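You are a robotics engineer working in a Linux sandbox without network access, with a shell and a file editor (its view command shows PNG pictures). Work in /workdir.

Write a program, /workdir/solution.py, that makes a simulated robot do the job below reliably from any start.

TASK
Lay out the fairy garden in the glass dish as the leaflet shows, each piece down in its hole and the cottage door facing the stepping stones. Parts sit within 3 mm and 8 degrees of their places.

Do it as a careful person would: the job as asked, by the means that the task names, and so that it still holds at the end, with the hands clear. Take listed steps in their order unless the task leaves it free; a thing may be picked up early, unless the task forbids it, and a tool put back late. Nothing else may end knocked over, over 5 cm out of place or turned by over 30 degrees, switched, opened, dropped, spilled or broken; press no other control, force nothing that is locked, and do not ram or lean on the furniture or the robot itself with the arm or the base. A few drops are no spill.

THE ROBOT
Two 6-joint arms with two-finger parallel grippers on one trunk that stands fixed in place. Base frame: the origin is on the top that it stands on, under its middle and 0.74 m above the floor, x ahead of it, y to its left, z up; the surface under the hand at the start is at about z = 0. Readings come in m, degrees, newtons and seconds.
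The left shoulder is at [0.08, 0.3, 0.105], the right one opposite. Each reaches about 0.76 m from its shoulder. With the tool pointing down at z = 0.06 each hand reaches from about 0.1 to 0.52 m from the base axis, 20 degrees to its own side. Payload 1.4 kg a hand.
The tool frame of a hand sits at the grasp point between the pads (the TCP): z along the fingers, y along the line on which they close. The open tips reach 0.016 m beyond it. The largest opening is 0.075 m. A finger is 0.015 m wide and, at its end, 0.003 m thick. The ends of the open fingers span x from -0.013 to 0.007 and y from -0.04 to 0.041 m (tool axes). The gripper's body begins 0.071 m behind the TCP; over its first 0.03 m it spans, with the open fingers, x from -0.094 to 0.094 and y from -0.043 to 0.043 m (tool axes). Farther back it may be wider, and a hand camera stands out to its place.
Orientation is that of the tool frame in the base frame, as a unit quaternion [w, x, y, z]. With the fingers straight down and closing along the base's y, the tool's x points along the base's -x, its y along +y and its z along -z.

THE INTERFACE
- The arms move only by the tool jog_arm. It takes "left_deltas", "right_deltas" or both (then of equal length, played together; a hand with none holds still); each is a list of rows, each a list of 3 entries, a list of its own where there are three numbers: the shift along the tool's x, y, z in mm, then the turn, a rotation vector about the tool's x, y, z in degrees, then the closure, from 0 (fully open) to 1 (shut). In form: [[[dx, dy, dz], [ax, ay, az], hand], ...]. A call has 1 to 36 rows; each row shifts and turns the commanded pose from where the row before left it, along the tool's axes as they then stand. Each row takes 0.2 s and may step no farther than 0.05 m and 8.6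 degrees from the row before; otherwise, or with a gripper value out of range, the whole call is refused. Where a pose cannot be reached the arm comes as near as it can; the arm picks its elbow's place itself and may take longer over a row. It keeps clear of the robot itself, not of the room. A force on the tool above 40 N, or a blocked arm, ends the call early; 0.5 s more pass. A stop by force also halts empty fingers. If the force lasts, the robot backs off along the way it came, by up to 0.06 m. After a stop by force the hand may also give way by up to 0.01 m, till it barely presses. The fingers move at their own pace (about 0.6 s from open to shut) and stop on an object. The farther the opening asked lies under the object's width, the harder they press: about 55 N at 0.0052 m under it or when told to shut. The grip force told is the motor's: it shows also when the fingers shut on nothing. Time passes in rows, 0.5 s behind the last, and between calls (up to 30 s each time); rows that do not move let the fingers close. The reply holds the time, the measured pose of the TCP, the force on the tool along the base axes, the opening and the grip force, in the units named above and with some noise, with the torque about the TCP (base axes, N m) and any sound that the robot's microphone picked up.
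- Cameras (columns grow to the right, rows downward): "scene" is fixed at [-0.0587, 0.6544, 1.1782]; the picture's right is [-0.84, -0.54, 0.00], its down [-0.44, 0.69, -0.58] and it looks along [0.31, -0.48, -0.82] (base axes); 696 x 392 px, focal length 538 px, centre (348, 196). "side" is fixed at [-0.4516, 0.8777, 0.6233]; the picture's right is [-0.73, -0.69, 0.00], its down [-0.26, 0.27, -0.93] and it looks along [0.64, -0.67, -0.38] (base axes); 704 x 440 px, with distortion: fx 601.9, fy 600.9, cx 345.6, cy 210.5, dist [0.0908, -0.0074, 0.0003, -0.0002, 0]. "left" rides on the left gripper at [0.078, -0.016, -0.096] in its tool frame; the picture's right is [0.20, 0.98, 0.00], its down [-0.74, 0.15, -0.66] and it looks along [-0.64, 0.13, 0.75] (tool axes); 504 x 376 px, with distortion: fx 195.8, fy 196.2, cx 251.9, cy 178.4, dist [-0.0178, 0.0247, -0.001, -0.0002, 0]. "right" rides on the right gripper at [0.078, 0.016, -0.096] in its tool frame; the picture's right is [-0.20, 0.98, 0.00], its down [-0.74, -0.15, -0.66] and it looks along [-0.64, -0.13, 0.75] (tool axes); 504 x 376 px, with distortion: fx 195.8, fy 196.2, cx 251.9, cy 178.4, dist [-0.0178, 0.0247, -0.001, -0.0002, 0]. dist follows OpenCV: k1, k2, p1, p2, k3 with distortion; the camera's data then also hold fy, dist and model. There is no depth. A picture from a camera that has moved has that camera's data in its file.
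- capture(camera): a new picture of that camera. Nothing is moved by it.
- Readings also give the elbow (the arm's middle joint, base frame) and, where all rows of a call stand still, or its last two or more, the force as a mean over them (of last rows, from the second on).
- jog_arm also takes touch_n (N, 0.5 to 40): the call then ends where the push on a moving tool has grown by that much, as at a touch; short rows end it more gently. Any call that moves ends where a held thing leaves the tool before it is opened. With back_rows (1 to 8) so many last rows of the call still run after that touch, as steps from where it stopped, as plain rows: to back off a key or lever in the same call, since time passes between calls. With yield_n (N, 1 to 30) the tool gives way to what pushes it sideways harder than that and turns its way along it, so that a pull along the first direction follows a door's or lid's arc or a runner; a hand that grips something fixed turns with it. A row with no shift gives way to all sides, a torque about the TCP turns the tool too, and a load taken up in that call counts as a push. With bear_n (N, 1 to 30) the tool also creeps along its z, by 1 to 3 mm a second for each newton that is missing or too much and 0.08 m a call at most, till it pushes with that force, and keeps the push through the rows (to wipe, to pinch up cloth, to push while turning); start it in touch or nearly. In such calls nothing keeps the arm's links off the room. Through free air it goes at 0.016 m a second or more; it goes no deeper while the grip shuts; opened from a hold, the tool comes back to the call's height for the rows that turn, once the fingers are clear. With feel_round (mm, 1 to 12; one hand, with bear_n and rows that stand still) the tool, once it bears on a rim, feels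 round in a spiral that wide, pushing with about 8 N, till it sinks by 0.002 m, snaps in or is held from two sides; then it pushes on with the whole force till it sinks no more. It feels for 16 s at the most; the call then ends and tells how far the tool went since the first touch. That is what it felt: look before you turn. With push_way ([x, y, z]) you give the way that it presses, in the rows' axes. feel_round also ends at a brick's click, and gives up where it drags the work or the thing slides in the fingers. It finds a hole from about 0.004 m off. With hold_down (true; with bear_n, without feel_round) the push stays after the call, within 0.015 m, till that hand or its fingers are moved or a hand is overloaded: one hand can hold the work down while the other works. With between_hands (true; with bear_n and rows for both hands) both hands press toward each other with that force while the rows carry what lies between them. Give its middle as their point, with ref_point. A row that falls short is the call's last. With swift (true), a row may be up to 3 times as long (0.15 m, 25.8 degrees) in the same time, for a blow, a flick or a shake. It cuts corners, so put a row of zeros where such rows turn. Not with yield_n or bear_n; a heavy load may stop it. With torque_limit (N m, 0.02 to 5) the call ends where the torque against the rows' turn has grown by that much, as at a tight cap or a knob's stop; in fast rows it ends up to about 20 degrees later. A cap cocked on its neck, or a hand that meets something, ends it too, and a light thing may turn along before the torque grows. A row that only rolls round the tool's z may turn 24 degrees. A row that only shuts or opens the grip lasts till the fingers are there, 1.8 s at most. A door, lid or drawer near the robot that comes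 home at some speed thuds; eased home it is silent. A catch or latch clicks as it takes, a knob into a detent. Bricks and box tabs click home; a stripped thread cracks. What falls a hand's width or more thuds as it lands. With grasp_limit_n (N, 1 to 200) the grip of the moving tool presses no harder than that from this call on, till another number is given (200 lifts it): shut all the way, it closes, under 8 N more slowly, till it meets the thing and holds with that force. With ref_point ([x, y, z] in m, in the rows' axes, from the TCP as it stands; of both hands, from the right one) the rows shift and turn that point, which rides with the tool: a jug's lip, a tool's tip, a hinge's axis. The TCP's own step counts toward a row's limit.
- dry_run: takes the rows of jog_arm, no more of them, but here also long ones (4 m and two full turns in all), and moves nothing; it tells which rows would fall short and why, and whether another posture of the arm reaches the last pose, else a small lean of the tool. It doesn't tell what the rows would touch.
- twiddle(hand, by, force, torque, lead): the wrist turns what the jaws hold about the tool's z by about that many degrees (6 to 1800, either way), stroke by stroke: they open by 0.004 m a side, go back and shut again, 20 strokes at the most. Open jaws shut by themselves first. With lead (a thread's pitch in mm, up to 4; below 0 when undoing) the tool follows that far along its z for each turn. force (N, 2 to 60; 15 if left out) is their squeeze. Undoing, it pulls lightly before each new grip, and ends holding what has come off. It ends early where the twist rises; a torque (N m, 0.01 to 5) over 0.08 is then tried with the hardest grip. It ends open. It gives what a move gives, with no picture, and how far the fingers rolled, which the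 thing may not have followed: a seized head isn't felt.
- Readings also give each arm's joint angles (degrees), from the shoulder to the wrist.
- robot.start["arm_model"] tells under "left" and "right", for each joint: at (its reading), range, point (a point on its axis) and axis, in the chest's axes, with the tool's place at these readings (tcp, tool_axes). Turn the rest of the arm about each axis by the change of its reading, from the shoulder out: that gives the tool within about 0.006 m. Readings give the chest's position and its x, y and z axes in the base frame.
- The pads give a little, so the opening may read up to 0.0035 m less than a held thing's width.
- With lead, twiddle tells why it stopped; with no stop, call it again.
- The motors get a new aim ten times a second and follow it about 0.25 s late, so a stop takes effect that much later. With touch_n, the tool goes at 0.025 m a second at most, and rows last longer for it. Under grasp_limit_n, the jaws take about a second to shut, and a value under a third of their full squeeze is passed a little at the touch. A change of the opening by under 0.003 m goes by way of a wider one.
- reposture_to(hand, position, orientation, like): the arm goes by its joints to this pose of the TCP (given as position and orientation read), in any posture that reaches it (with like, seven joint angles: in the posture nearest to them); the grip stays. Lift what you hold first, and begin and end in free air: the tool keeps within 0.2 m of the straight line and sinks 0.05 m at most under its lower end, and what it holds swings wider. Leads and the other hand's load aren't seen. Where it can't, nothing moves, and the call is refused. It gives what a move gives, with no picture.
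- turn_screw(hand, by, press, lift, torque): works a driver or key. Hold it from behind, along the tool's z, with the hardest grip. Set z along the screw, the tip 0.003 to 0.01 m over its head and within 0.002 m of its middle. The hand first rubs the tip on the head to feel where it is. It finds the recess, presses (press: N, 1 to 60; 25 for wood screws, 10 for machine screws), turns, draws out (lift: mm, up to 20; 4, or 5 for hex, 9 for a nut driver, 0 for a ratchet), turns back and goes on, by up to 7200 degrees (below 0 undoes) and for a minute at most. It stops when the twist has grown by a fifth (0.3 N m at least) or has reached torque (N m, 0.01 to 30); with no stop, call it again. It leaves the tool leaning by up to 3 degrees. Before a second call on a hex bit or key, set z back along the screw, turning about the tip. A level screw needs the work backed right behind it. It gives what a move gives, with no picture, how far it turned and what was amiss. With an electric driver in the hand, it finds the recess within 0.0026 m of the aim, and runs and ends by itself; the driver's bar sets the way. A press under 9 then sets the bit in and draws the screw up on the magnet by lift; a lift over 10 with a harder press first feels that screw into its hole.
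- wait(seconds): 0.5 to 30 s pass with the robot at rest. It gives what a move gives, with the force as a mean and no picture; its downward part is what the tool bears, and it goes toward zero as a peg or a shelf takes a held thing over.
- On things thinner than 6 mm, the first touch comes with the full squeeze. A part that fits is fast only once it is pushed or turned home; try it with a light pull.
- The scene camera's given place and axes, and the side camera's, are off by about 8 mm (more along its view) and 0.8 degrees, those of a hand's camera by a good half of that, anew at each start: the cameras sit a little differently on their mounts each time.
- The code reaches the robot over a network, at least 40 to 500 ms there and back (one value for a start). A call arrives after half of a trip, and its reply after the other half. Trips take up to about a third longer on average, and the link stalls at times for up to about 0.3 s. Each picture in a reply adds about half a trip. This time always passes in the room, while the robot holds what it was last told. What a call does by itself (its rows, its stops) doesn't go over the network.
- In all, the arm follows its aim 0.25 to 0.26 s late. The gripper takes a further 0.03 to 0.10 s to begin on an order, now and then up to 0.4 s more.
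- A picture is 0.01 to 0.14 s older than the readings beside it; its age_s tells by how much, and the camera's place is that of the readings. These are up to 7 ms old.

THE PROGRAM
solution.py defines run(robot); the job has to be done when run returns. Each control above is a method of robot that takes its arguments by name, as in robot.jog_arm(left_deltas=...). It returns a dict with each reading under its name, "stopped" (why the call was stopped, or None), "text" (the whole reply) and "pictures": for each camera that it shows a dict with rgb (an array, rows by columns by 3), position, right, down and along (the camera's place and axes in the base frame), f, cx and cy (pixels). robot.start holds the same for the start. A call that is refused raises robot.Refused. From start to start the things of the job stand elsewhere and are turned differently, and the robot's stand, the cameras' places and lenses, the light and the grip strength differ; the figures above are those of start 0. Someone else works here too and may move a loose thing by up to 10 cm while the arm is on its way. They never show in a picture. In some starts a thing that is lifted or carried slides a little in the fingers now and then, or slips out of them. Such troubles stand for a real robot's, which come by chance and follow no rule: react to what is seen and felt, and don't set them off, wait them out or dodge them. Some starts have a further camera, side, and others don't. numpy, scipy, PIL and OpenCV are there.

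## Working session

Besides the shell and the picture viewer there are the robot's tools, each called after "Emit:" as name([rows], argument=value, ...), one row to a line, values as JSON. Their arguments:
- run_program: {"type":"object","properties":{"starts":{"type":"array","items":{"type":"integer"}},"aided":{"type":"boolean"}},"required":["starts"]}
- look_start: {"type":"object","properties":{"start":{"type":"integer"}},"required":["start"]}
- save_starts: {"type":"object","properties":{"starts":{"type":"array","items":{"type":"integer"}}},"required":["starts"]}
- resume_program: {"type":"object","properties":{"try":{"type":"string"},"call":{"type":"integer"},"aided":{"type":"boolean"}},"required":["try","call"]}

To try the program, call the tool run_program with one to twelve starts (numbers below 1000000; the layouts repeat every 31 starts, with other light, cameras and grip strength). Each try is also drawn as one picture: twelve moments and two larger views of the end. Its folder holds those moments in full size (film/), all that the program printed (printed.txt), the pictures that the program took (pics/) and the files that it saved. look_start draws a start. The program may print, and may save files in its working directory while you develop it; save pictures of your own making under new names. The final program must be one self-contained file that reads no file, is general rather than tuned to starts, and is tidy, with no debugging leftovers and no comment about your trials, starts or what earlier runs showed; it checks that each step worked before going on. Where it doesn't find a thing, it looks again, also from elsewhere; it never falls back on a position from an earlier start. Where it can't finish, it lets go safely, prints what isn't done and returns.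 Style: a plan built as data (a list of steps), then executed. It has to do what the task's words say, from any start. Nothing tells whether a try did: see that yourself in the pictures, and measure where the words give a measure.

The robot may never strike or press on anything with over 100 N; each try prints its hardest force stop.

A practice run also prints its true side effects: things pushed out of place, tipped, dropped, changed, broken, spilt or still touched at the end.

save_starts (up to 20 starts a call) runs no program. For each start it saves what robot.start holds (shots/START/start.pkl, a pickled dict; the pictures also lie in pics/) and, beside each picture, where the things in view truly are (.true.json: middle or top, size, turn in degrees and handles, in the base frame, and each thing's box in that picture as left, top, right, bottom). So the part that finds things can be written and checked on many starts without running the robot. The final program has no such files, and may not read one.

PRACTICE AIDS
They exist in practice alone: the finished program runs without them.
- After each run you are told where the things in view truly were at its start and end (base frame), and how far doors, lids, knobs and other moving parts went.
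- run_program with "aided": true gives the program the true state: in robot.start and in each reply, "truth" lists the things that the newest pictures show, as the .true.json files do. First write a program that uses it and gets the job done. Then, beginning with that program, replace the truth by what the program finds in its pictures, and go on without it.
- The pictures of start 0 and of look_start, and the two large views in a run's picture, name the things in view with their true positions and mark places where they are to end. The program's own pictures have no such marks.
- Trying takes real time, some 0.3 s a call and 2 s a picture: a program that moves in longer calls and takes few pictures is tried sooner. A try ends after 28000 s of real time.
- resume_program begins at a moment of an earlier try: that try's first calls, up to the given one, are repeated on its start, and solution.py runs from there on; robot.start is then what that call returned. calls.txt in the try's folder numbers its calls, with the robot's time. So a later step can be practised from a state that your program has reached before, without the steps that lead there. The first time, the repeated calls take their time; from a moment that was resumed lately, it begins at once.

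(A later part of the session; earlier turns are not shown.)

Emit:
run_program(starts=[2027,2028,2029,2030,2031,2032,2033,2034,2035,2036,2037,2038])

```text
start 2027: the program ran to its end; ended at 790 s after 521 calls; force stops 0; side effects: none; picture: runs/051_start2027/film.png
truly, at the start (base frame, m): planting dish middle [0.305, -0.05, 0.028], turned -90.0 degrees; stepping stone middle [0.507, 0.281, 0.008], turned -112.0 degrees; stepping stone middle [0.443, 0.098, 0.008], turned 94.0 degrees; toy pond middle [0.158, 0.188, 0.008], turned 9.0 degrees; moss plug middle [0.136, 0.025, 0.018], turned -111.0 degrees; toy cottage middle [0.168, -0.224, 0.021], turned 2.0 degrees; button fern middle [0.453, -0.009, 0.041], turned -161.0 degrees; button fern middle [0.359, 0.214, 0.041], turned 4.0 degrees; red toadstool middle [0.52, -0.385, 0.023], turned 170.0 degrees; red toadstool middle [0.283, -0.221, 0.023], turned 50.0 degrees; yellow toadstool middle [0.259, -0.424, 0.023], turned 137.0 degrees; picket fence middle [0.376, -0.381, 0.03], turned -8.0 degrees; picket fence middle [0.371, -0.415, 0.03], turned -8.0 degrees; cottage roof middle [0.485, -0.309, 0.021], turned 49.0 degrees; chimney pot middle [0.304, -0.34, 0.01], turned 101.0 degrees; ornament holder middle [0.383, -0.331, 0.01], turned -98.0 degrees
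truly, at the end (base frame, m): planting dish middle [0.305, -0.05, 0.028], turned -90.0 degrees; stepping stone middle [0.265, -0.048, 0.052], turned -44.0 degrees; stepping stone middle [0.306, -0.053, 0.052], turned -129.0 degrees; toy pond middle [0.281, -0.128, 0.052], turned -157.0 degrees; moss plug middle [0.279, 0.045, 0.058], turned -106.0 degrees; toy cottage middle [0.356, -0.05, 0.063], turned -90.0 degrees; button fern middle [0.356, -0.145, 0.075], turned 136.0 degrees; button fern middle [0.357, 0.045, 0.075], turned 21.0 degrees; red toadstool middle [0.27, -0.004, 0.059], turned 84.0 degrees; red toadstool middle [0.319, -0.002, 0.059], turned -85.0 degrees; yellow toadstool middle [0.323, -0.098, 0.059], turned 57.0 degrees; picket fence middle [0.23, 0.012, 0.059], turned -90.0 degrees; picket fence middle [0.23, -0.108, 0.059], turned 90.0 degrees; cottage roof middle [0.356, -0.05, 0.097], turned 90.0 degrees; chimney pot middle [0.356, -0.05, 0.116], turned 113.0 degrees; ornament holder middle [0.381, -0.331, 0.01], turned -99.0 degrees

start 2028: the program ran to its end; ended at 974 s after 665 calls; force stops 0; side effects: none; picture: runs/051_start2028/film.png
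truly, at the start (base frame, m): planting dish middle [0.255, 0.1, 0.028], turned -90.0 degrees; stepping stone middle [0.116, 0.147, 0.008], turned -59.0 degrees; stepping stone middle [0.489, 0.476, 0.008], turned -59.0 degrees; toy pond middle [0.277, 0.403, 0.008], turned -15.0 degrees; moss plug middle [0.395, 0.044, 0.018], turned 171.0 degrees; toy cottage middle [0.236, -0.318, 0.021], turned 46.0 degrees; button fern middle [0.363, 0.398, 0.041], turned -100.0 degrees; button fern middle [0.185, 0.334, 0.041], turned 104.0 degrees; red toadstool middle [0.152, -0.112, 0.023], turned 88.0 degrees; red toadstool middle [0.394, -0.013, 0.023], turned 60.0 degrees; yellow toadstool middle [0.435, -0.303, 0.023], turned -48.0 degrees; picket fence middle [0.334, -0.22, 0.03], turned 5.0 degrees; picket fence middle [0.338, -0.255, 0.03], turned 5.0 degrees; cottage roof middle [0.089, -0.141, 0.021], turned 37.0 degrees; chimney pot middle [-0.013, 0.07, 0.01], turned -28.0 degrees; glass tube middle [0.345, -0.397, 0.066], turned -90.0 degrees
truly, at the end (base frame, m): planting dish middle [0.255, 0.1, 0.028], turned -90.0 degrees; stepping stone middle [0.255, 0.096, 0.052], turned 38.0 degrees; stepping stone middle [0.214, 0.103, 0.052], turned 140.0 degrees; toy pond middle [0.231, 0.022, 0.052], turned -150.0 degrees; moss plug middle [0.229, 0.196, 0.058], turned -167.0 degrees; toy cottage middle [0.306, 0.1, 0.063], turned -90.0 degrees; button fern middle [0.308, 0.195, 0.075], turned -161.0 degrees; button fern middle [0.307, 0.004, 0.075], turned 0.0 degrees; red toadstool middle [0.22, 0.146, 0.059], turned 119.0 degrees; red toadstool middle [0.269, 0.148, 0.059], turned 17.0 degrees; yellow toadstool middle [0.273, 0.052, 0.059], turned 89.0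 degrees; picket fence middle [0.18, 0.162, 0.059], turned 90.0 degrees; picket fence middle [0.18, 0.042, 0.059], turned 90.0 degrees; cottage roof middle [0.306, 0.099, 0.097], turned 90.0 degrees; chimney pot middle [0.306, 0.099, 0.116], turned -73.0 degrees; glass tube middle [0.345, -0.397, 0.066], turned -90.0 degrees

start 2029: the program ran to its end; ended at 991 s after 604 calls; force stops 0; side effects: none; picture: runs/051_start2029/film.png
truly, at the start (base frame, m): planting dish middle [0.305, 0.2, 0.028], turned -90.0 degrees; stepping stone middle [0.501, 0.466, 0.008], turned 108.0 degrees; stepping stone middle [0.419, 0.495, 0.008], turned 13.0 degrees; toy pond middle [0.368, 0.427, 0.008], turned -25.0 degrees; moss plug middle [0.144, 0.206, 0.018], turned 103.0 degrees; toy cottage middle [0.451, 0.148, 0.021], turned -138.0 degrees; button fern middle [0.449, 0.313, 0.041], turned -97.0 degrees; button fern middle [0.233, 0.528, 0.041], turned -119.0 degrees; red toadstool middle [0.494, -0.163, 0.023], turned -62.0 degrees; red toadstool middle [0.206, -0.21, 0.023], turned -143.0 degrees; yellow toadstool middle [0.446, 0.07, 0.023], turned 96.0 degrees; picket fence middle [0.371, -0.107, 0.03], turned 0.0 degrees; picket fence middle [0.371, -0.142, 0.03], turned 0.0 degrees; cottage roof middle [0.157, 0.031, 0.021], turned -13.0 degrees; chimney pot middle [0.236, -0.047, 0.01], turned -116.0 degrees; glass tube middle [0.395, -0.297, 0.066], turned -90.0 degrees
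truly, at the end (base frame, m): planting dish middle [0.305, 0.2, 0.028], turned -90.0 degrees; stepping stone middle [0.305, 0.196, 0.052], turned 20.0 degrees; stepping stone middle [0.266, 0.203, 0.052], turned -75.0 degrees; toy pond middle [0.281, 0.122, 0.052], turned -81.0 degrees; moss plug middle [0.279, 0.295, 0.058], turned 175.0 degrees; toy cottage middle [0.354, 0.2, 0.063], turned -90.0 degrees; button fern middle [0.356, 0.105, 0.075], turned 161.0 degrees; button fern middle [0.357, 0.295, 0.075], turned -172.0 degrees; red toadstool middle [0.319, 0.247, 0.059], turned -91.0 degrees; red toadstool middle [0.27, 0.246, 0.059], turned 43.0 degrees; yellow toadstool middle [0.323, 0.152, 0.059], turned -92.0 degrees; picket fence middle [0.23, 0.261, 0.059], turned 90.0 degrees; picket fence middle [0.23, 0.141, 0.059], turned 90.0 degrees; cottage roof middle [0.354, 0.199, 0.097], turned 90.0 degrees; chimney pot middle [0.353, 0.198, 0.116], turned -81.0 degrees; oak upright middle [0.265, -0.385, 0.064], turned -90.0 degrees

start 2030: the program ran to its end; ended at 819 s after 569 calls; force stops 0; side effects: none; picture: runs/051_start2030/film.png
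truly, at the start (base frame, m): planting dish middle [0.327, -0.032, 0.028], turned -14.0 degrees; stepping stone middle [0.416, 0.265, 0.008], turned -146.0 degrees; stepping stone middle [0.234, 0.125, 0.008], turned -82.0 degrees; toy pond middle [0.123, 0.112, 0.008], turned 63.0 degrees; moss plug middle [0.376, 0.138, 0.018], turned 88.0 degrees; toy cottage middle [0.329, -0.285, 0.021], turned -1.0 degrees; button fern middle [0.235, 0.332, 0.041], turned -163.0 degrees; button fern middle [0.344, 0.359, 0.041], turned -105.0 degrees; red toadstool middle [0.16, -0.302, 0.023], turned -87.0 degrees; red toadstool middle [0.229, -0.329, 0.023], turned -102.0 degrees; yellow toadstool middle [0.297, -0.388, 0.023], turned 140.0 degrees; picket fence middle [0.412, -0.323, 0.03], turned 3.0 degrees; picket fence middle [0.414, -0.358, 0.03], turned 3.0 degrees; cottage roof middle [0.556, -0.284, 0.021], turned 36.0 degrees; chimney pot middle [0.318, -0.198, 0.01], turned 148.0 degrees; ornament holder middle [0.41, -0.273, 0.01], turned -87.0 degrees
truly, at the end (base frame, m): planting dish middle [0.327, -0.032, 0.028], turned -14.0 degrees; stepping stone middle [0.33, -0.034, 0.052], turned 32.0 degrees; stepping stone middle [0.314, -0.071, 0.052], turned -139.0 degrees; toy pond middle [0.396, -0.076, 0.052], turned -50.0 degrees; moss plug middle [0.227, -0.034, 0.058], turned -45.0 degrees; toy cottage middle [0.339, 0.017, 0.063], turned -14.0 degrees; button fern middle [0.433, -0.005, 0.075], turned -93.0 degrees; button fern middle [0.247, 0.041, 0.075], turned -133.0 degrees; red toadstool middle [0.284, -0.007, 0.059], turned 124.0 degrees; red toadstool middle [0.274, -0.056, 0.059], turned -132.0 degrees; yellow toadstool middle [0.378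, -0.026, 0.059], turned 88.0 degrees; picket fence middle [0.249, -0.09, 0.059], turned 166.0 degrees; picket fence middle [0.365, -0.119, 0.059], turned 166.0 degrees; cottage roof middle [0.339, 0.017, 0.097], turned 166.0 degrees; chimney pot middle [0.339, 0.017, 0.116], turned 151.0 degrees; glass tube middle [0.395, -0.497, 0.066], turned -90.0 degrees

start 2031: the program ran to its end; ended at 740 s after 514 calls; force stops 0; side effects: none; picture: runs/051_start2031/film.png
truly, at the start (base frame, m): planting dish middle [0.316, -0.006, 0.028], turned -91.0 degrees; stepping stone middle [0.238, 0.3, 0.008], turned 79.0 degrees; stepping stone middle [0.503, 0.277, 0.008], turned -144.0 degrees; toy pond middle [0.322, 0.187, 0.008], turned 72.0 degrees; moss plug middle [0.318, 0.254, 0.018], turned 83.0 degrees; toy cottage middle [0.142, -0.092, 0.021], turned -83.0 degrees; button fern middle [0.399, 0.297, 0.041], turned 32.0 degrees; button fern middle [0.195, 0.193, 0.041], turned 114.0 degrees; red toadstool middle [0.406, 0.226, 0.023], turned -127.0 degrees; yellow toadstool middle [0.3, -0.344, 0.023], turned -177.0 degrees; picket fence middle [0.421, -0.335, 0.03], turned 3.0 degrees; picket fence middle [0.423, -0.37, 0.03], turned 3.0 degrees; cottage roof middle [0.206, -0.347, 0.021], turned 117.0 degrees; chimney pot middle [0.151, -0.422, 0.01], turned -79.0 degrees; ornament holder middle [0.418, -0.285, 0.01], turned -87.0 degrees; glass tube middle [0.395, -0.497, 0.066], turned -90.0 degrees
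truly, at the end (base frame, m): planting dish middle [0.316, -0.006, 0.028], turned -91.0 degrees; stepping stone middle [0.276, -0.004, 0.052], turned 41.0 degrees; stepping stone middle [0.316, -0.011, 0.052], turned 63.0 degrees; toy pond middle [0.289, -0.085, 0.052], turned -40.0 degrees; moss plug middle [0.29, 0.09, 0.058], turned -7.0 degrees; toy cottage middle [0.366, -0.007, 0.063], turned -91.0 degrees; button fern middle [0.369, 0.087, 0.075], turned 14.0 degrees; button fern middle [0.366, -0.102, 0.075], turned 77.0 degrees; red toadstool middle [0.331, 0.041, 0.059], turned 34.0 degrees; red toadstool middle [0.281, 0.04, 0.059], turned 93.0 degrees; yellow toadstool middle [0.333, -0.054, 0.059], turned 120.0 degrees; picket fence middle [0.242, 0.057, 0.059], turned 89.0 degrees; picket fence middle [0.241, -0.064, 0.059], turned 89.0 degrees; cottage roof middle [0.365, -0.008, 0.097], turned 89.0 degrees; chimney pot middle [0.365, -0.008, 0.116], turned 176.0 degrees; glass tube middle [0.395, -0.497, 0.066], turned -90.0 degrees

start 2032: the program ran to its end; ended at 803 s after 608 calls; force stops 0; side effects: none; picture: runs/051_start2032/film.png
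truly, at the start (base frame, m): planting dish middle [0.314, 0.129, 0.028], turned -94.0 degrees; stepping stone middle [0.422, 0.434, 0.008], turned -11.0 degrees; stepping stone middle [0.279, 0.41, 0.008], turned 151.0 degrees; toy pond middle [0.072, 0.169, 0.008], turned -13.0 degrees; moss plug middle [0.347, 0.349, 0.018], turned -67.0 degrees; toy cottage middle [0.109, 0.081, 0.021], turned -121.0 degrees; button fern middle [0.463, 0.5, 0.041], turned 140.0 degrees; button fern middle [0.201, 0.444, 0.041], turned -124.0 degrees; red toadstool middle [0.445, 0.194, 0.023], turned 91.0 degrees; red toadstool middle [0.3, -0.272, 0.023], turned 96.0 degrees; yellow toadstool middle [0.309, -0.327, 0.023], turned 82.0 degrees; picket fence middle [0.384, -0.206, 0.03], turned -7.0 degrees; picket fence middle [0.38, -0.241, 0.03], turned -7.0 degrees; chimney pot middle [0.21, -0.38, 0.01], turned 178.0 degrees; glass tube middle [0.395, -0.397, 0.066], turned -90.0 degrees; glass tube middle [0.395, -0.441, 0.066], turned -90.0 degrees
truly, at the end (base frame, m): planting dish middle [0.314, 0.129, 0.028], turned -94.0 degrees; stepping stone middle [0.275, 0.135, 0.052], turned 73.0 degrees; stepping stone middle [0.314, 0.125, 0.052], turned 88.0 degrees; toy pond middle [0.284, 0.054, 0.052], turned 70.0 degrees; moss plug middle [0.294, 0.226, 0.058], turned -13.0 degrees; toy cottage middle [0.365, 0.125, 0.063], turned -94.0 degrees; button fern middle [0.373, 0.22, 0.075], turned -158.0 degrees; button fern middle [0.36, 0.031, 0.075], turned 74.0 degrees; red toadstool middle [0.282, 0.178, 0.059], turned 80.0 degrees; red toadstool middle [0.332, 0.176, 0.059], turned -115.0 degrees; yellow toadstool middle [0.329, 0.08, 0.059], turned 168.0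 degrees; picket fence middle [0.244, 0.196, 0.059], turned 86.0 degrees; picket fence middle [0.236, 0.076, 0.059], turned 86.0 degrees; cottage roof middle [0.365, 0.125, 0.097], turned 86.0 degrees; chimney pot middle [0.365, 0.125, 0.116], turned -118.0 degrees; oak upright middle [0.265, -0.485, 0.064], turned -90.0 degrees
Looking for the moss.

start 2033: the program ran to its end; ended at 773 s after 594 calls; force stops 0; side effects: none; picture: runs/051_start2033/film.png
truly, at the start (base frame, m): planting dish middle [0.303, -0.084, 0.028], turned -89.0 degrees; stepping stone middle [0.37, 0.184, 0.008], turned 73.0 degrees; stepping stone middle [0.096, -0.062, 0.008], turned -143.0 degrees; toy pond middle [0.176, 0.208, 0.008], turned -122.0 degrees; moss plug middle [0.302, 0.233, 0.018], turned -51.0 degrees; toy cottage middle [0.447, -0.103, 0.021], turned 144.0 degrees; button fern middle [0.353, 0.115, 0.041], turned 160.0 degrees; button fern middle [0.521, 0.157, 0.041], turned -165.0 degrees; red toadstool middle [0.467, -0.423, 0.023], turned 154.0 degrees; red toadstool middle [0.46, -0.179, 0.023], turned -121.0 degrees; yellow toadstool middle [0.442, -0.227, 0.023], turned 64.0 degrees; picket fence middle [0.285, -0.459, 0.03], turned -4.0 degrees; picket fence middle [0.282, -0.494, 0.03], turned -4.0 degrees; cottage roof middle [0.195, -0.322, 0.021], turned 103.0 degrees; chimney pot middle [0.185, -0.506, 0.01], turned -24.0 degrees; ornament holder middle [0.288, -0.409, 0.01], turned -94.0 degrees
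truly, at the end (base frame, m): planting dish middle [0.303, -0.084, 0.028], turned -89.0 degrees; stepping stone middle [0.263, -0.082, 0.052], turned -133.0 degrees; stepping stone middle [0.303, -0.088, 0.052], turned 11.0 degrees; toy pond middle [0.28, -0.162, 0.052], turned 69.0 degrees; moss plug middle [0.276, 0.011, 0.058], turned -106.0 degrees; toy cottage middle [0.353, -0.082, 0.063], turned -89.0 degrees; button fern middle [0.357, -0.178, 0.075], turned -93.0 degrees; button fern middle [0.353, 0.012, 0.075], turned -135.0 degrees; red toadstool middle [0.266, -0.038, 0.059], turned -168.0 degrees; red toadstool middle [0.317, -0.035, 0.059], turned -76.0 degrees; yellow toadstool middle [0.322, -0.131, 0.059], turned 72.0 degrees; picket fence middle [0.227, -0.023, 0.059], turned 91.0 degrees; picket fence middle [0.229, -0.143, 0.059], turned -89.0 degrees; cottage roof middle [0.352, -0.082, 0.097], turned -89.0 degrees; chimney pot middle [0.352, -0.083, 0.116], turned 79.0 degrees; ornament holder middle [0.286, -0.409, 0.01], turned -95.0 degrees
Setback: the fern stands otherwise than it seemed.

start 2034: the program ran to its end; ended at 825 s after 569 calls; force stops 0; side effects: none; picture: runs/051_start2034/film.png
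truly, at the start (base frame, m): planting dish middle [0.317, 0.218, 0.028], turned -85.0 degrees; stepping stone middle [0.354, 0.413, 0.008], turned 176.0 degrees; stepping stone middle [0.121, 0.143, 0.008], turned 11.0 degrees; toy pond middle [0.355, 0.515, 0.008], turned 149.0 degrees; moss plug middle [0.166, 0.375, 0.018], turned 61.0 degrees; toy cottage middle [0.206, 0.031, 0.021], turned 138.0 degrees; button fern middle [0.505, 0.53, 0.041], turned -33.0 degrees; button fern middle [0.179, 0.543, 0.041], turned -42.0 degrees; red toadstool middle [0.548, -0.044, 0.023], turned -169.0 degrees; red toadstool middle [0.354, 0.037, 0.023], turned -148.0 degrees; yellow toadstool middle [0.225, -0.054, 0.023], turned -74.0 degrees; picket fence middle [0.421, -0.164, 0.03], turned 1.0 degrees; picket fence middle [0.422, -0.199, 0.03], turned 1.0 degrees; cottage roof middle [0.081, -0.072, 0.021], turned -51.0 degrees; chimney pot middle [0.14, 0.061, 0.01], turned 4.0 degrees; glass tube middle [0.395, -0.297, 0.066], turned -90.0 degrees
truly, at the end (base frame, m): planting dish middle [0.317, 0.218, 0.028], turned -85.0 degrees; stepping stone middle [0.276, 0.217, 0.052], turned 94.0 degrees; stepping stone middle [0.317, 0.214, 0.052], turned 34.0 degrees; toy pond middle [0.3, 0.138, 0.052], turned 102.0 degrees; moss plug middle [0.282, 0.311, 0.058], turned 81.0 degrees; toy cottage middle [0.367, 0.223, 0.063], turned -84.0 degrees; button fern middle [0.377, 0.128, 0.075], turned 64.0 degrees; button fern middle [0.36, 0.318, 0.075], turned -99.0 degrees; red toadstool middle [0.277, 0.26, 0.059], turned -138.0 degrees; red toadstool middle [0.327, 0.267, 0.059], turned 71.0 degrees; yellow toadstool middle [0.34, 0.172, 0.059], turned -79.0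 degrees; picket fence middle [0.236, 0.273, 0.059], turned 95.0 degrees; picket fence middle [0.248, 0.153, 0.059], turned 95.0 degrees; cottage roof middle [0.366, 0.222, 0.097], turned 96.0 degrees; chimney pot middle [0.366, 0.222, 0.116], turned 53.0 degrees; oak upright middle [0.265, -0.385, 0.064], turned -90.0 degrees

start 2035: the program ran to its end; ended at 830 s after 548 calls; force stops 0; side effects: none; picture: runs/051_start2035/film.png
truly, at the start (base frame, m): planting dish middle [0.21, 0.018, 0.028], turned 69.0 degrees; stepping stone middle [0.38, -0.013, 0.008], turned 166.0 degrees; stepping stone middle [0.32, 0.389, 0.008], turned 27.0 degrees; toy pond middle [0.547, 0.347, 0.008], turned 90.0 degrees; moss plug middle [0.274, 0.289, 0.018], turned -25.0 degrees; toy cottage middle [0.238, -0.448, 0.021], turned 121.0 degrees; button fern middle [0.41, 0.128, 0.041], turned -146.0 degrees; button fern middle [0.235, 0.354, 0.041], turned 100.0 degrees; red toadstool middle [0.427, -0.098, 0.023], turned 179.0 degrees; red toadstool middle [0.251, -0.307, 0.023], turned -82.0 degrees; yellow toadstool middle [0.403, 0.045, 0.023], turned 40.0 degrees; picket fence middle [0.394, -0.308, 0.03], turned 3.0 degrees; picket fence middle [0.396, -0.343, 0.03], turned 3.0 degrees; cottage roof middle [0.233, -0.227, 0.021], turned -75.0 degrees; chimney pot middle [0.296, -0.332, 0.01], turned -42.0 degrees; ornament holder middle [0.392, -0.258, 0.01], turned -87.0 degrees
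truly, at the end (base frame, m): planting dish middle [0.21, 0.018, 0.028], turned 69.0 degrees; stepping stone middle [0.246, 0.001, 0.052], turned -132.0 degrees; stepping stone middle [0.212, 0.021, 0.052], turned -90.0 degrees; toy pond middle [0.262, 0.082, 0.052], turned -148.0 degrees; moss plug middle [0.202, -0.081, 0.058], turned -144.0 degrees; toy cottage middle [0.164, 0.036, 0.063], turned 69.0 degrees; button fern middle [0.127, -0.053, 0.075], turned -149.0 degrees; button fern middle [0.194, 0.125, 0.075], turned 123.0 degrees; red toadstool middle [0.18, -0.022, 0.059], turned 22.0 degrees; red toadstool middle [0.228, -0.037, 0.059], turned -51.0 degrees; yellow toadstool middle [0.21, 0.068, 0.059], turned -151.0 degrees; picket fence middle [0.301, 0.046, 0.059], turned 70.0 degrees; picket fence middle [0.258, -0.067, 0.059], turned -112.0 degrees; cottage roof middle [0.163, 0.036, 0.097], turned -111.0 degrees; chimney pot middle [0.163, 0.037, 0.116], turned 50.0 degrees; glass tube middle [0.395, -0.447, 0.066], turned -90.0 degrees

start 2036: the program ran to its end; ended at 1092 s after 616 calls; force stops 0; side effects: none; picture: runs/051_start2036/film.png
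truly, at the start (base frame, m): planting dish middle [0.255, 0.1, 0.028], turned -90.0 degrees; stepping stone middle [0.082, 0.071, 0.008], turned 101.0 degrees; stepping stone middle [0.305, 0.281, 0.008], turned -57.0 degrees; toy pond middle [0.311, 0.41, 0.008], turned -140.0 degrees; moss plug middle [0.19, 0.304, 0.018], turned -144.0 degrees; toy cottage middle [0.247, -0.351, 0.021], turned 110.0 degrees; button fern middle [0.381, 0.299, 0.041], turned 72.0 degrees; button fern middle [0.409, 0.411, 0.041], turned 14.0 degrees; red toadstool middle [0.248, -0.237, 0.023], turned 64.0 degrees; red toadstool middle [0.072, -0.083, 0.023], turned 137.0 degrees; yellow toadstool middle [0.499, -0.25, 0.023], turned -23.0 degrees; picket fence middle [0.345, -0.217, 0.03], turned -10.0 degrees; picket fence middle [0.339, -0.251, 0.03], turned -10.0 degrees; cottage roof middle [0.24, -0.109, 0.021], turned -74.0 degrees; chimney pot middle [0.118, -0.002, 0.01], turned 177.0 degrees; glass tube middle [0.345, -0.397, 0.066], turned -90.0 degrees
truly, at the end (base frame, m): planting dish middle [0.255, 0.1, 0.028], turned -90.0 degrees; stepping stone middle [0.256, 0.096, 0.052], turned 66.0 degrees; stepping stone middle [0.214, 0.103, 0.052], turned 175.0 degrees; toy pond middle [0.23, 0.022, 0.052], turned 9.0 degrees; moss plug middle [0.228, 0.196, 0.058], turned -114.0 degrees; toy cottage middle [0.305, 0.1, 0.063], turned -91.0 degrees; button fern middle [0.307, 0.005, 0.075], turned 82.0 degrees; button fern middle [0.306, 0.194, 0.075], turned -6.0 degrees; red toadstool middle [0.219, 0.146, 0.059], turned 178.0 degrees; red toadstool middle [0.269, 0.147, 0.059], turned 180.0 degrees; yellow toadstool middle [0.273, 0.052, 0.059], turned -53.0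 degrees; picket fence middle [0.181, 0.162, 0.059], turned 90.0 degrees; picket fence middle [0.18, 0.042, 0.059], turned 90.0 degrees; cottage roof middle [0.306, 0.099, 0.097], turned 90.0 degrees; chimney pot middle [0.306, 0.099, 0.116], turned -169.0 degrees; glass tube middle [0.345, -0.397, 0.066], turned -90.0 degrees

start 2037: the program ran to its end; ended at 778 s after 581 calls; force stops 0; side effects: none; picture: runs/051_start2037/film.png
truly, at the start (base frame, m): planting dish middle [0.333, 0.209, 0.028], turned -94.0 degrees; stepping stone middle [0.501, 0.393, 0.008], turned -157.0 degrees; stepping stone middle [0.179, 0.245, 0.008], turned 75.0 degrees; toy pond middle [0.425, 0.438, 0.008], turned -169.0 degrees; moss plug middle [0.317, 0.444, 0.018], turned 70.0 degrees; toy cottage middle [0.557, -0.147, 0.021], turned 162.0 degrees; button fern middle [0.374, 0.598, 0.041], turned -69.0 degrees; button fern middle [0.149, 0.407, 0.041], turned 78.0 degrees; red toadstool middle [0.198, -0.088, 0.023], turned 81.0 degrees; red toadstool middle [0.235, -0.16, 0.023], turned 35.0 degrees; yellow toadstool middle [0.261, 0.007, 0.023], turned -5.0 degrees; picket fence middle [0.334, -0.193, 0.03], turned 2.0 degrees; picket fence middle [0.335, -0.228, 0.03], turned 2.0 degrees; cottage roof middle [0.11, -0.09, 0.021], turned -65.0 degrees; chimney pot middle [0.24, -0.053, 0.01], turned 14.0 degrees; glass tube middle [0.395, -0.297, 0.066], turned -90.0 degrees
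truly, at the end (base frame, m): planting dish middle [0.333, 0.209, 0.028], turned -94.0 degrees; stepping stone middle [0.293, 0.214, 0.052], turned 118.0 degrees; stepping stone middle [0.333, 0.205, 0.052], turned 151.0 degrees; toy pond middle [0.303, 0.132, 0.052], turned 141.0 degrees; moss plug middle [0.313, 0.306, 0.058], turned 110.0 degrees; toy cottage middle [0.383, 0.205, 0.063], turned -94.0 degrees; button fern middle [0.392, 0.299, 0.075], turned 170.0 degrees; button fern middle [0.378, 0.11, 0.075], turned 85.0 degrees; red toadstool middle [0.301, 0.256, 0.059], turned 158.0 degrees; red toadstool middle [0.351, 0.255, 0.059], turned 85.0 degrees; yellow toadstool middle [0.348, 0.16, 0.059], turned -78.0 degrees; picket fence middle [0.263, 0.275, 0.059], turned 86.0 degrees; picket fence middle [0.255, 0.156, 0.059], turned 86.0 degrees; cottage roof middle [0.383, 0.205, 0.097], turned -94.0 degrees; chimney pot middle [0.383, 0.204, 0.116], turned 53.0 degrees; oak upright middle [0.265, -0.385, 0.064], turned -90.0 degrees

start 2038: the program ran to its end; ended at 809 s after 494 calls; force stops 0; side effects: none; picture: runs/051_start2038/film.png
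truly, at the start (base frame, m): planting dish middle [0.289, 0.431, 0.028], turned 10.0 degrees; stepping stone middle [0.358, 0.626, 0.008], turned 85.0 degrees; stepping stone middle [0.173, 0.701, 0.008], turned -51.0 degrees; toy pond middle [0.302, 0.723, 0.008], turned 128.0 degrees; moss plug middle [0.058, 0.617, 0.018], turned -32.0 degrees; toy cottage middle [0.198, -0.024, 0.021], turned 42.0 degrees; button fern middle [0.26, 0.614, 0.041], turned -110.0 degrees; button fern middle [0.55, 0.672, 0.041], turned -58.0 degrees; red toadstool middle [0.395, 0.269, 0.023], turned 60.0 degrees; red toadstool middle [0.148, 0.225, 0.023], turned 113.0 degrees; yellow toadstool middle [0.412, 0.068, 0.023], turned -139.0 degrees; picket fence middle [0.324, 0.075, 0.03], turned 4.0 degrees; picket fence middle [0.327, 0.04, 0.03], turned 4.0 degrees; cottage roof middle [0.187, 0.08, 0.021], turned -166.0 degrees; chimney pot middle [0.4, -0.006, 0.01], turned -173.0 degrees; oak upright middle [0.265, -0.255, 0.064], turned -90.0 degrees
truly, at the end (base frame, m): planting dish middle [0.289, 0.431, 0.028], turned 10.0 degrees; stepping stone middle [0.294, 0.391, 0.052], turned 54.0 degrees; stepping stone middle [0.294, 0.431, 0.052], turned -35.0 degrees; toy pond middle [0.37, 0.42, 0.052], turned -75.0 degrees; moss plug middle [0.199, 0.389, 0.058], turned 153.0 degrees; toy cottage middle [0.281, 0.48, 0.063], turned 10.0 degrees; button fern middle [0.187, 0.466, 0.075], turned -83.0 degrees; button fern middle [0.374, 0.499, 0.075], turned 10.0 degrees; red toadstool middle [0.24, 0.437, 0.059], turned 58.0 degrees; red toadstool middle [0.251, 0.388, 0.059], turned 114.0 degrees; yellow toadstool middle [0.334, 0.458, 0.059], turned 133.0 degrees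; picket fence middle [0.359, 0.368, 0.059], turned 10.0 degrees; picket fence middle [0.242, 0.347, 0.059], turned 10.0 degrees; cottage roof middle [0.281, 0.481, 0.097], turned 10.0 degrees; chimney pot middle [0.281, 0.48, 0.116], turned 160.0 degrees; oak upright middle [0.265, -0.255, 0.064], turned -90.0 degrees
```

```bash
cd /workdir; ls runs/051_start2035; cat > tmp/end051.txt <<'E'
2027 .305 -.05 -90|.306 -.053|.265 -.048|.281 -.128|.279 .045|.356 -.05 -90|.356 -.145|.357 .045|.27 -.004|.319 -.002|.323 -.098|.23 .012 -90|.23 -.108 90|.356 -.05 90|.356 -.05
2028 .255 .1 -90|.255 .096|.214 .103|.231 .022|.229 .196|.306 .1 -90|.308 .195|.307 .004|.22 .146|.269 .148|.273 .052|.18 .162 90|.18 .042 90|.306 .099 90|.306 .099
2029 .305 .2 -90|.305 .196|.266 .203|.281 .122|.279 .295|.354 .2 -90|.356 .105|.357 .295|.319 .247|.27 .246|.323 .152|.23 .261 90|.23 .141 90|.354 .199 90|.353 .198
2030 .327 -.032 -14|.33 -.034|.314 -.071|.396 -.076|.227 -.034|.339 .017 -14|.433 -.005|.247 .041|.284 -.007|.274 -.056|.378 -.026|.249 -.09 166|.365 -.119 166|.339 .017 166|.339 .017
2031 .316 -.006 -91|.276 -.004|.316 -.011|.289 -.085|.29 .09|.366 -.007 -91|.369 .087|.366 -.102|.331 .041|.281 .04|.333 -.054|.242 .057 89|.241 -.064 89|.365 -.008 89|.365 -.008
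2032 .314 .129 -94|.275 .135|.314 .125|.284 .054|.294 .226|.365 .125 -94|.373 .22|.36 .031|.282 .178|.332 .176|.329 .08|.244 .196 86|.236 .076 86|.365 .125 86|.365 .125
2033 .303 -.084 -89|.263 -.082|.303 -.088|.28 -.162|.276 .011|.353 -.082 -89|.357 -.178|.353 .012|.266 -.038|.317 -.035|.322 -.131|.227 -.023 91|.229 -.143 -89|.352 -.082 -89|.352 -.083
2034 .317 .218 -85|.276 .217|.317 .214|.3 .138|.282 .311|.367 .223 -84|.377 .128|.36 .318|.277 .26|.327 .267|.34 .172|.236 .273 95|.248 .153 95|.366 .222 96|.366 .222
2035 .21 .018 69|.246 .001|.212 .021|.262 .082|.202 -.081|.164 .036 69|.127 -.053|.194 .125|.18 -.022|.228 -.037|.21 .068|.301 .046 70|.258 -.067 -112|.163 .036 -111|.163 .037
2036 .255 .1 -90|.256 .096|.214 .103|.23 .022|.228 .196|.305 .1 -91|.307 .005|.306 .194|.219 .146|.269 .147|.273 .052|.181 .162 90|.18 .042 90|.306 .099 90|.306 .099
2037 .333 .209 -94|.293 .214|.333 .205|.303 .132|.313 .306|.383 .205 -94|.392 .299|.378 .11|.301 .256|.351 .255|.348 .16|.263 .275 86|.255 .156 86|.383 .205 -94|.383 .204
2038 .289 .431 10|.294 .391|.294 .431|.37 .42|.199 .389|.281 .48 10|.187 .466|.374 .499|.24 .437|.251 .388|.334 .458|.359 .368 10|.242 .347 10|.281 .481 10|.281 .48
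E
cat > dev/meas.py <<'E'
import sys,numpy as np
S=[(4,0),(-3,-40)];F=[(-95,52),(95,52)];T=[(-48,14),(-46,-36)];N=[(-62,-75),(58,-75)];C=[(0,50)]
H=[S,S,[(78,-25)],[(-96,-26)],C,F,F,T,T,[(48,18)],N,N,C,C];names='stone stone pond moss cottage fern fern red red yellow fence fence roof chimney'.split()
for l in open(sys.argv[1]):
    p=[list(map(float,q.split())) for q in l.split('|')];s,x,y,a=p[0];e=[];w=[]
    for q,h,n in zip(p[1:],H,names):
        z=(complex(q[0],q[1])-complex(x,y))*1000*np.exp(-1j*np.radians(a));e.append(min(abs(z-complex(*k)) for k in h))
        if len(q)>2: m=360 if n=='cottage' else 180;w.append(abs((q[2]-a+m/2)%m-m/2))
    print(int(s),'worst %.1f mm (%s), %.0f deg'%(max(e),names[np.argmax(e)],max(w)))
E
python dev/meas.py tmp/end051.txt; cat runs/051_*/printed.txt
```

```text
calls.txt
film
film.png
pics
printed.txt
solution.py
2027 worst 1.4 mm (stone), 0 deg
2028 worst 1.4 mm (roof), 0 deg
2029 worst 2.8 mm (chimney), 0 deg
2030 worst 1.4 mm (stone), 0 deg
2031 worst 1.7 mm (moss), 0 deg
2032 worst 1.2 mm (cottage), 0 deg
2033 worst 1.5 mm (roof), 0 deg
2034 worst 1.1 mm (pond), 1 deg
2035 worst 2.1 mm (moss), 1 deg
2036 worst 1.4 mm (fern), 1 deg
2037 worst 1.6 mm (red), 0 deg
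2038 worst 1.3 mm (yellow), 0 deg
Looking for the moss.
Setback: the fern stands otherwise than it seemed.
```

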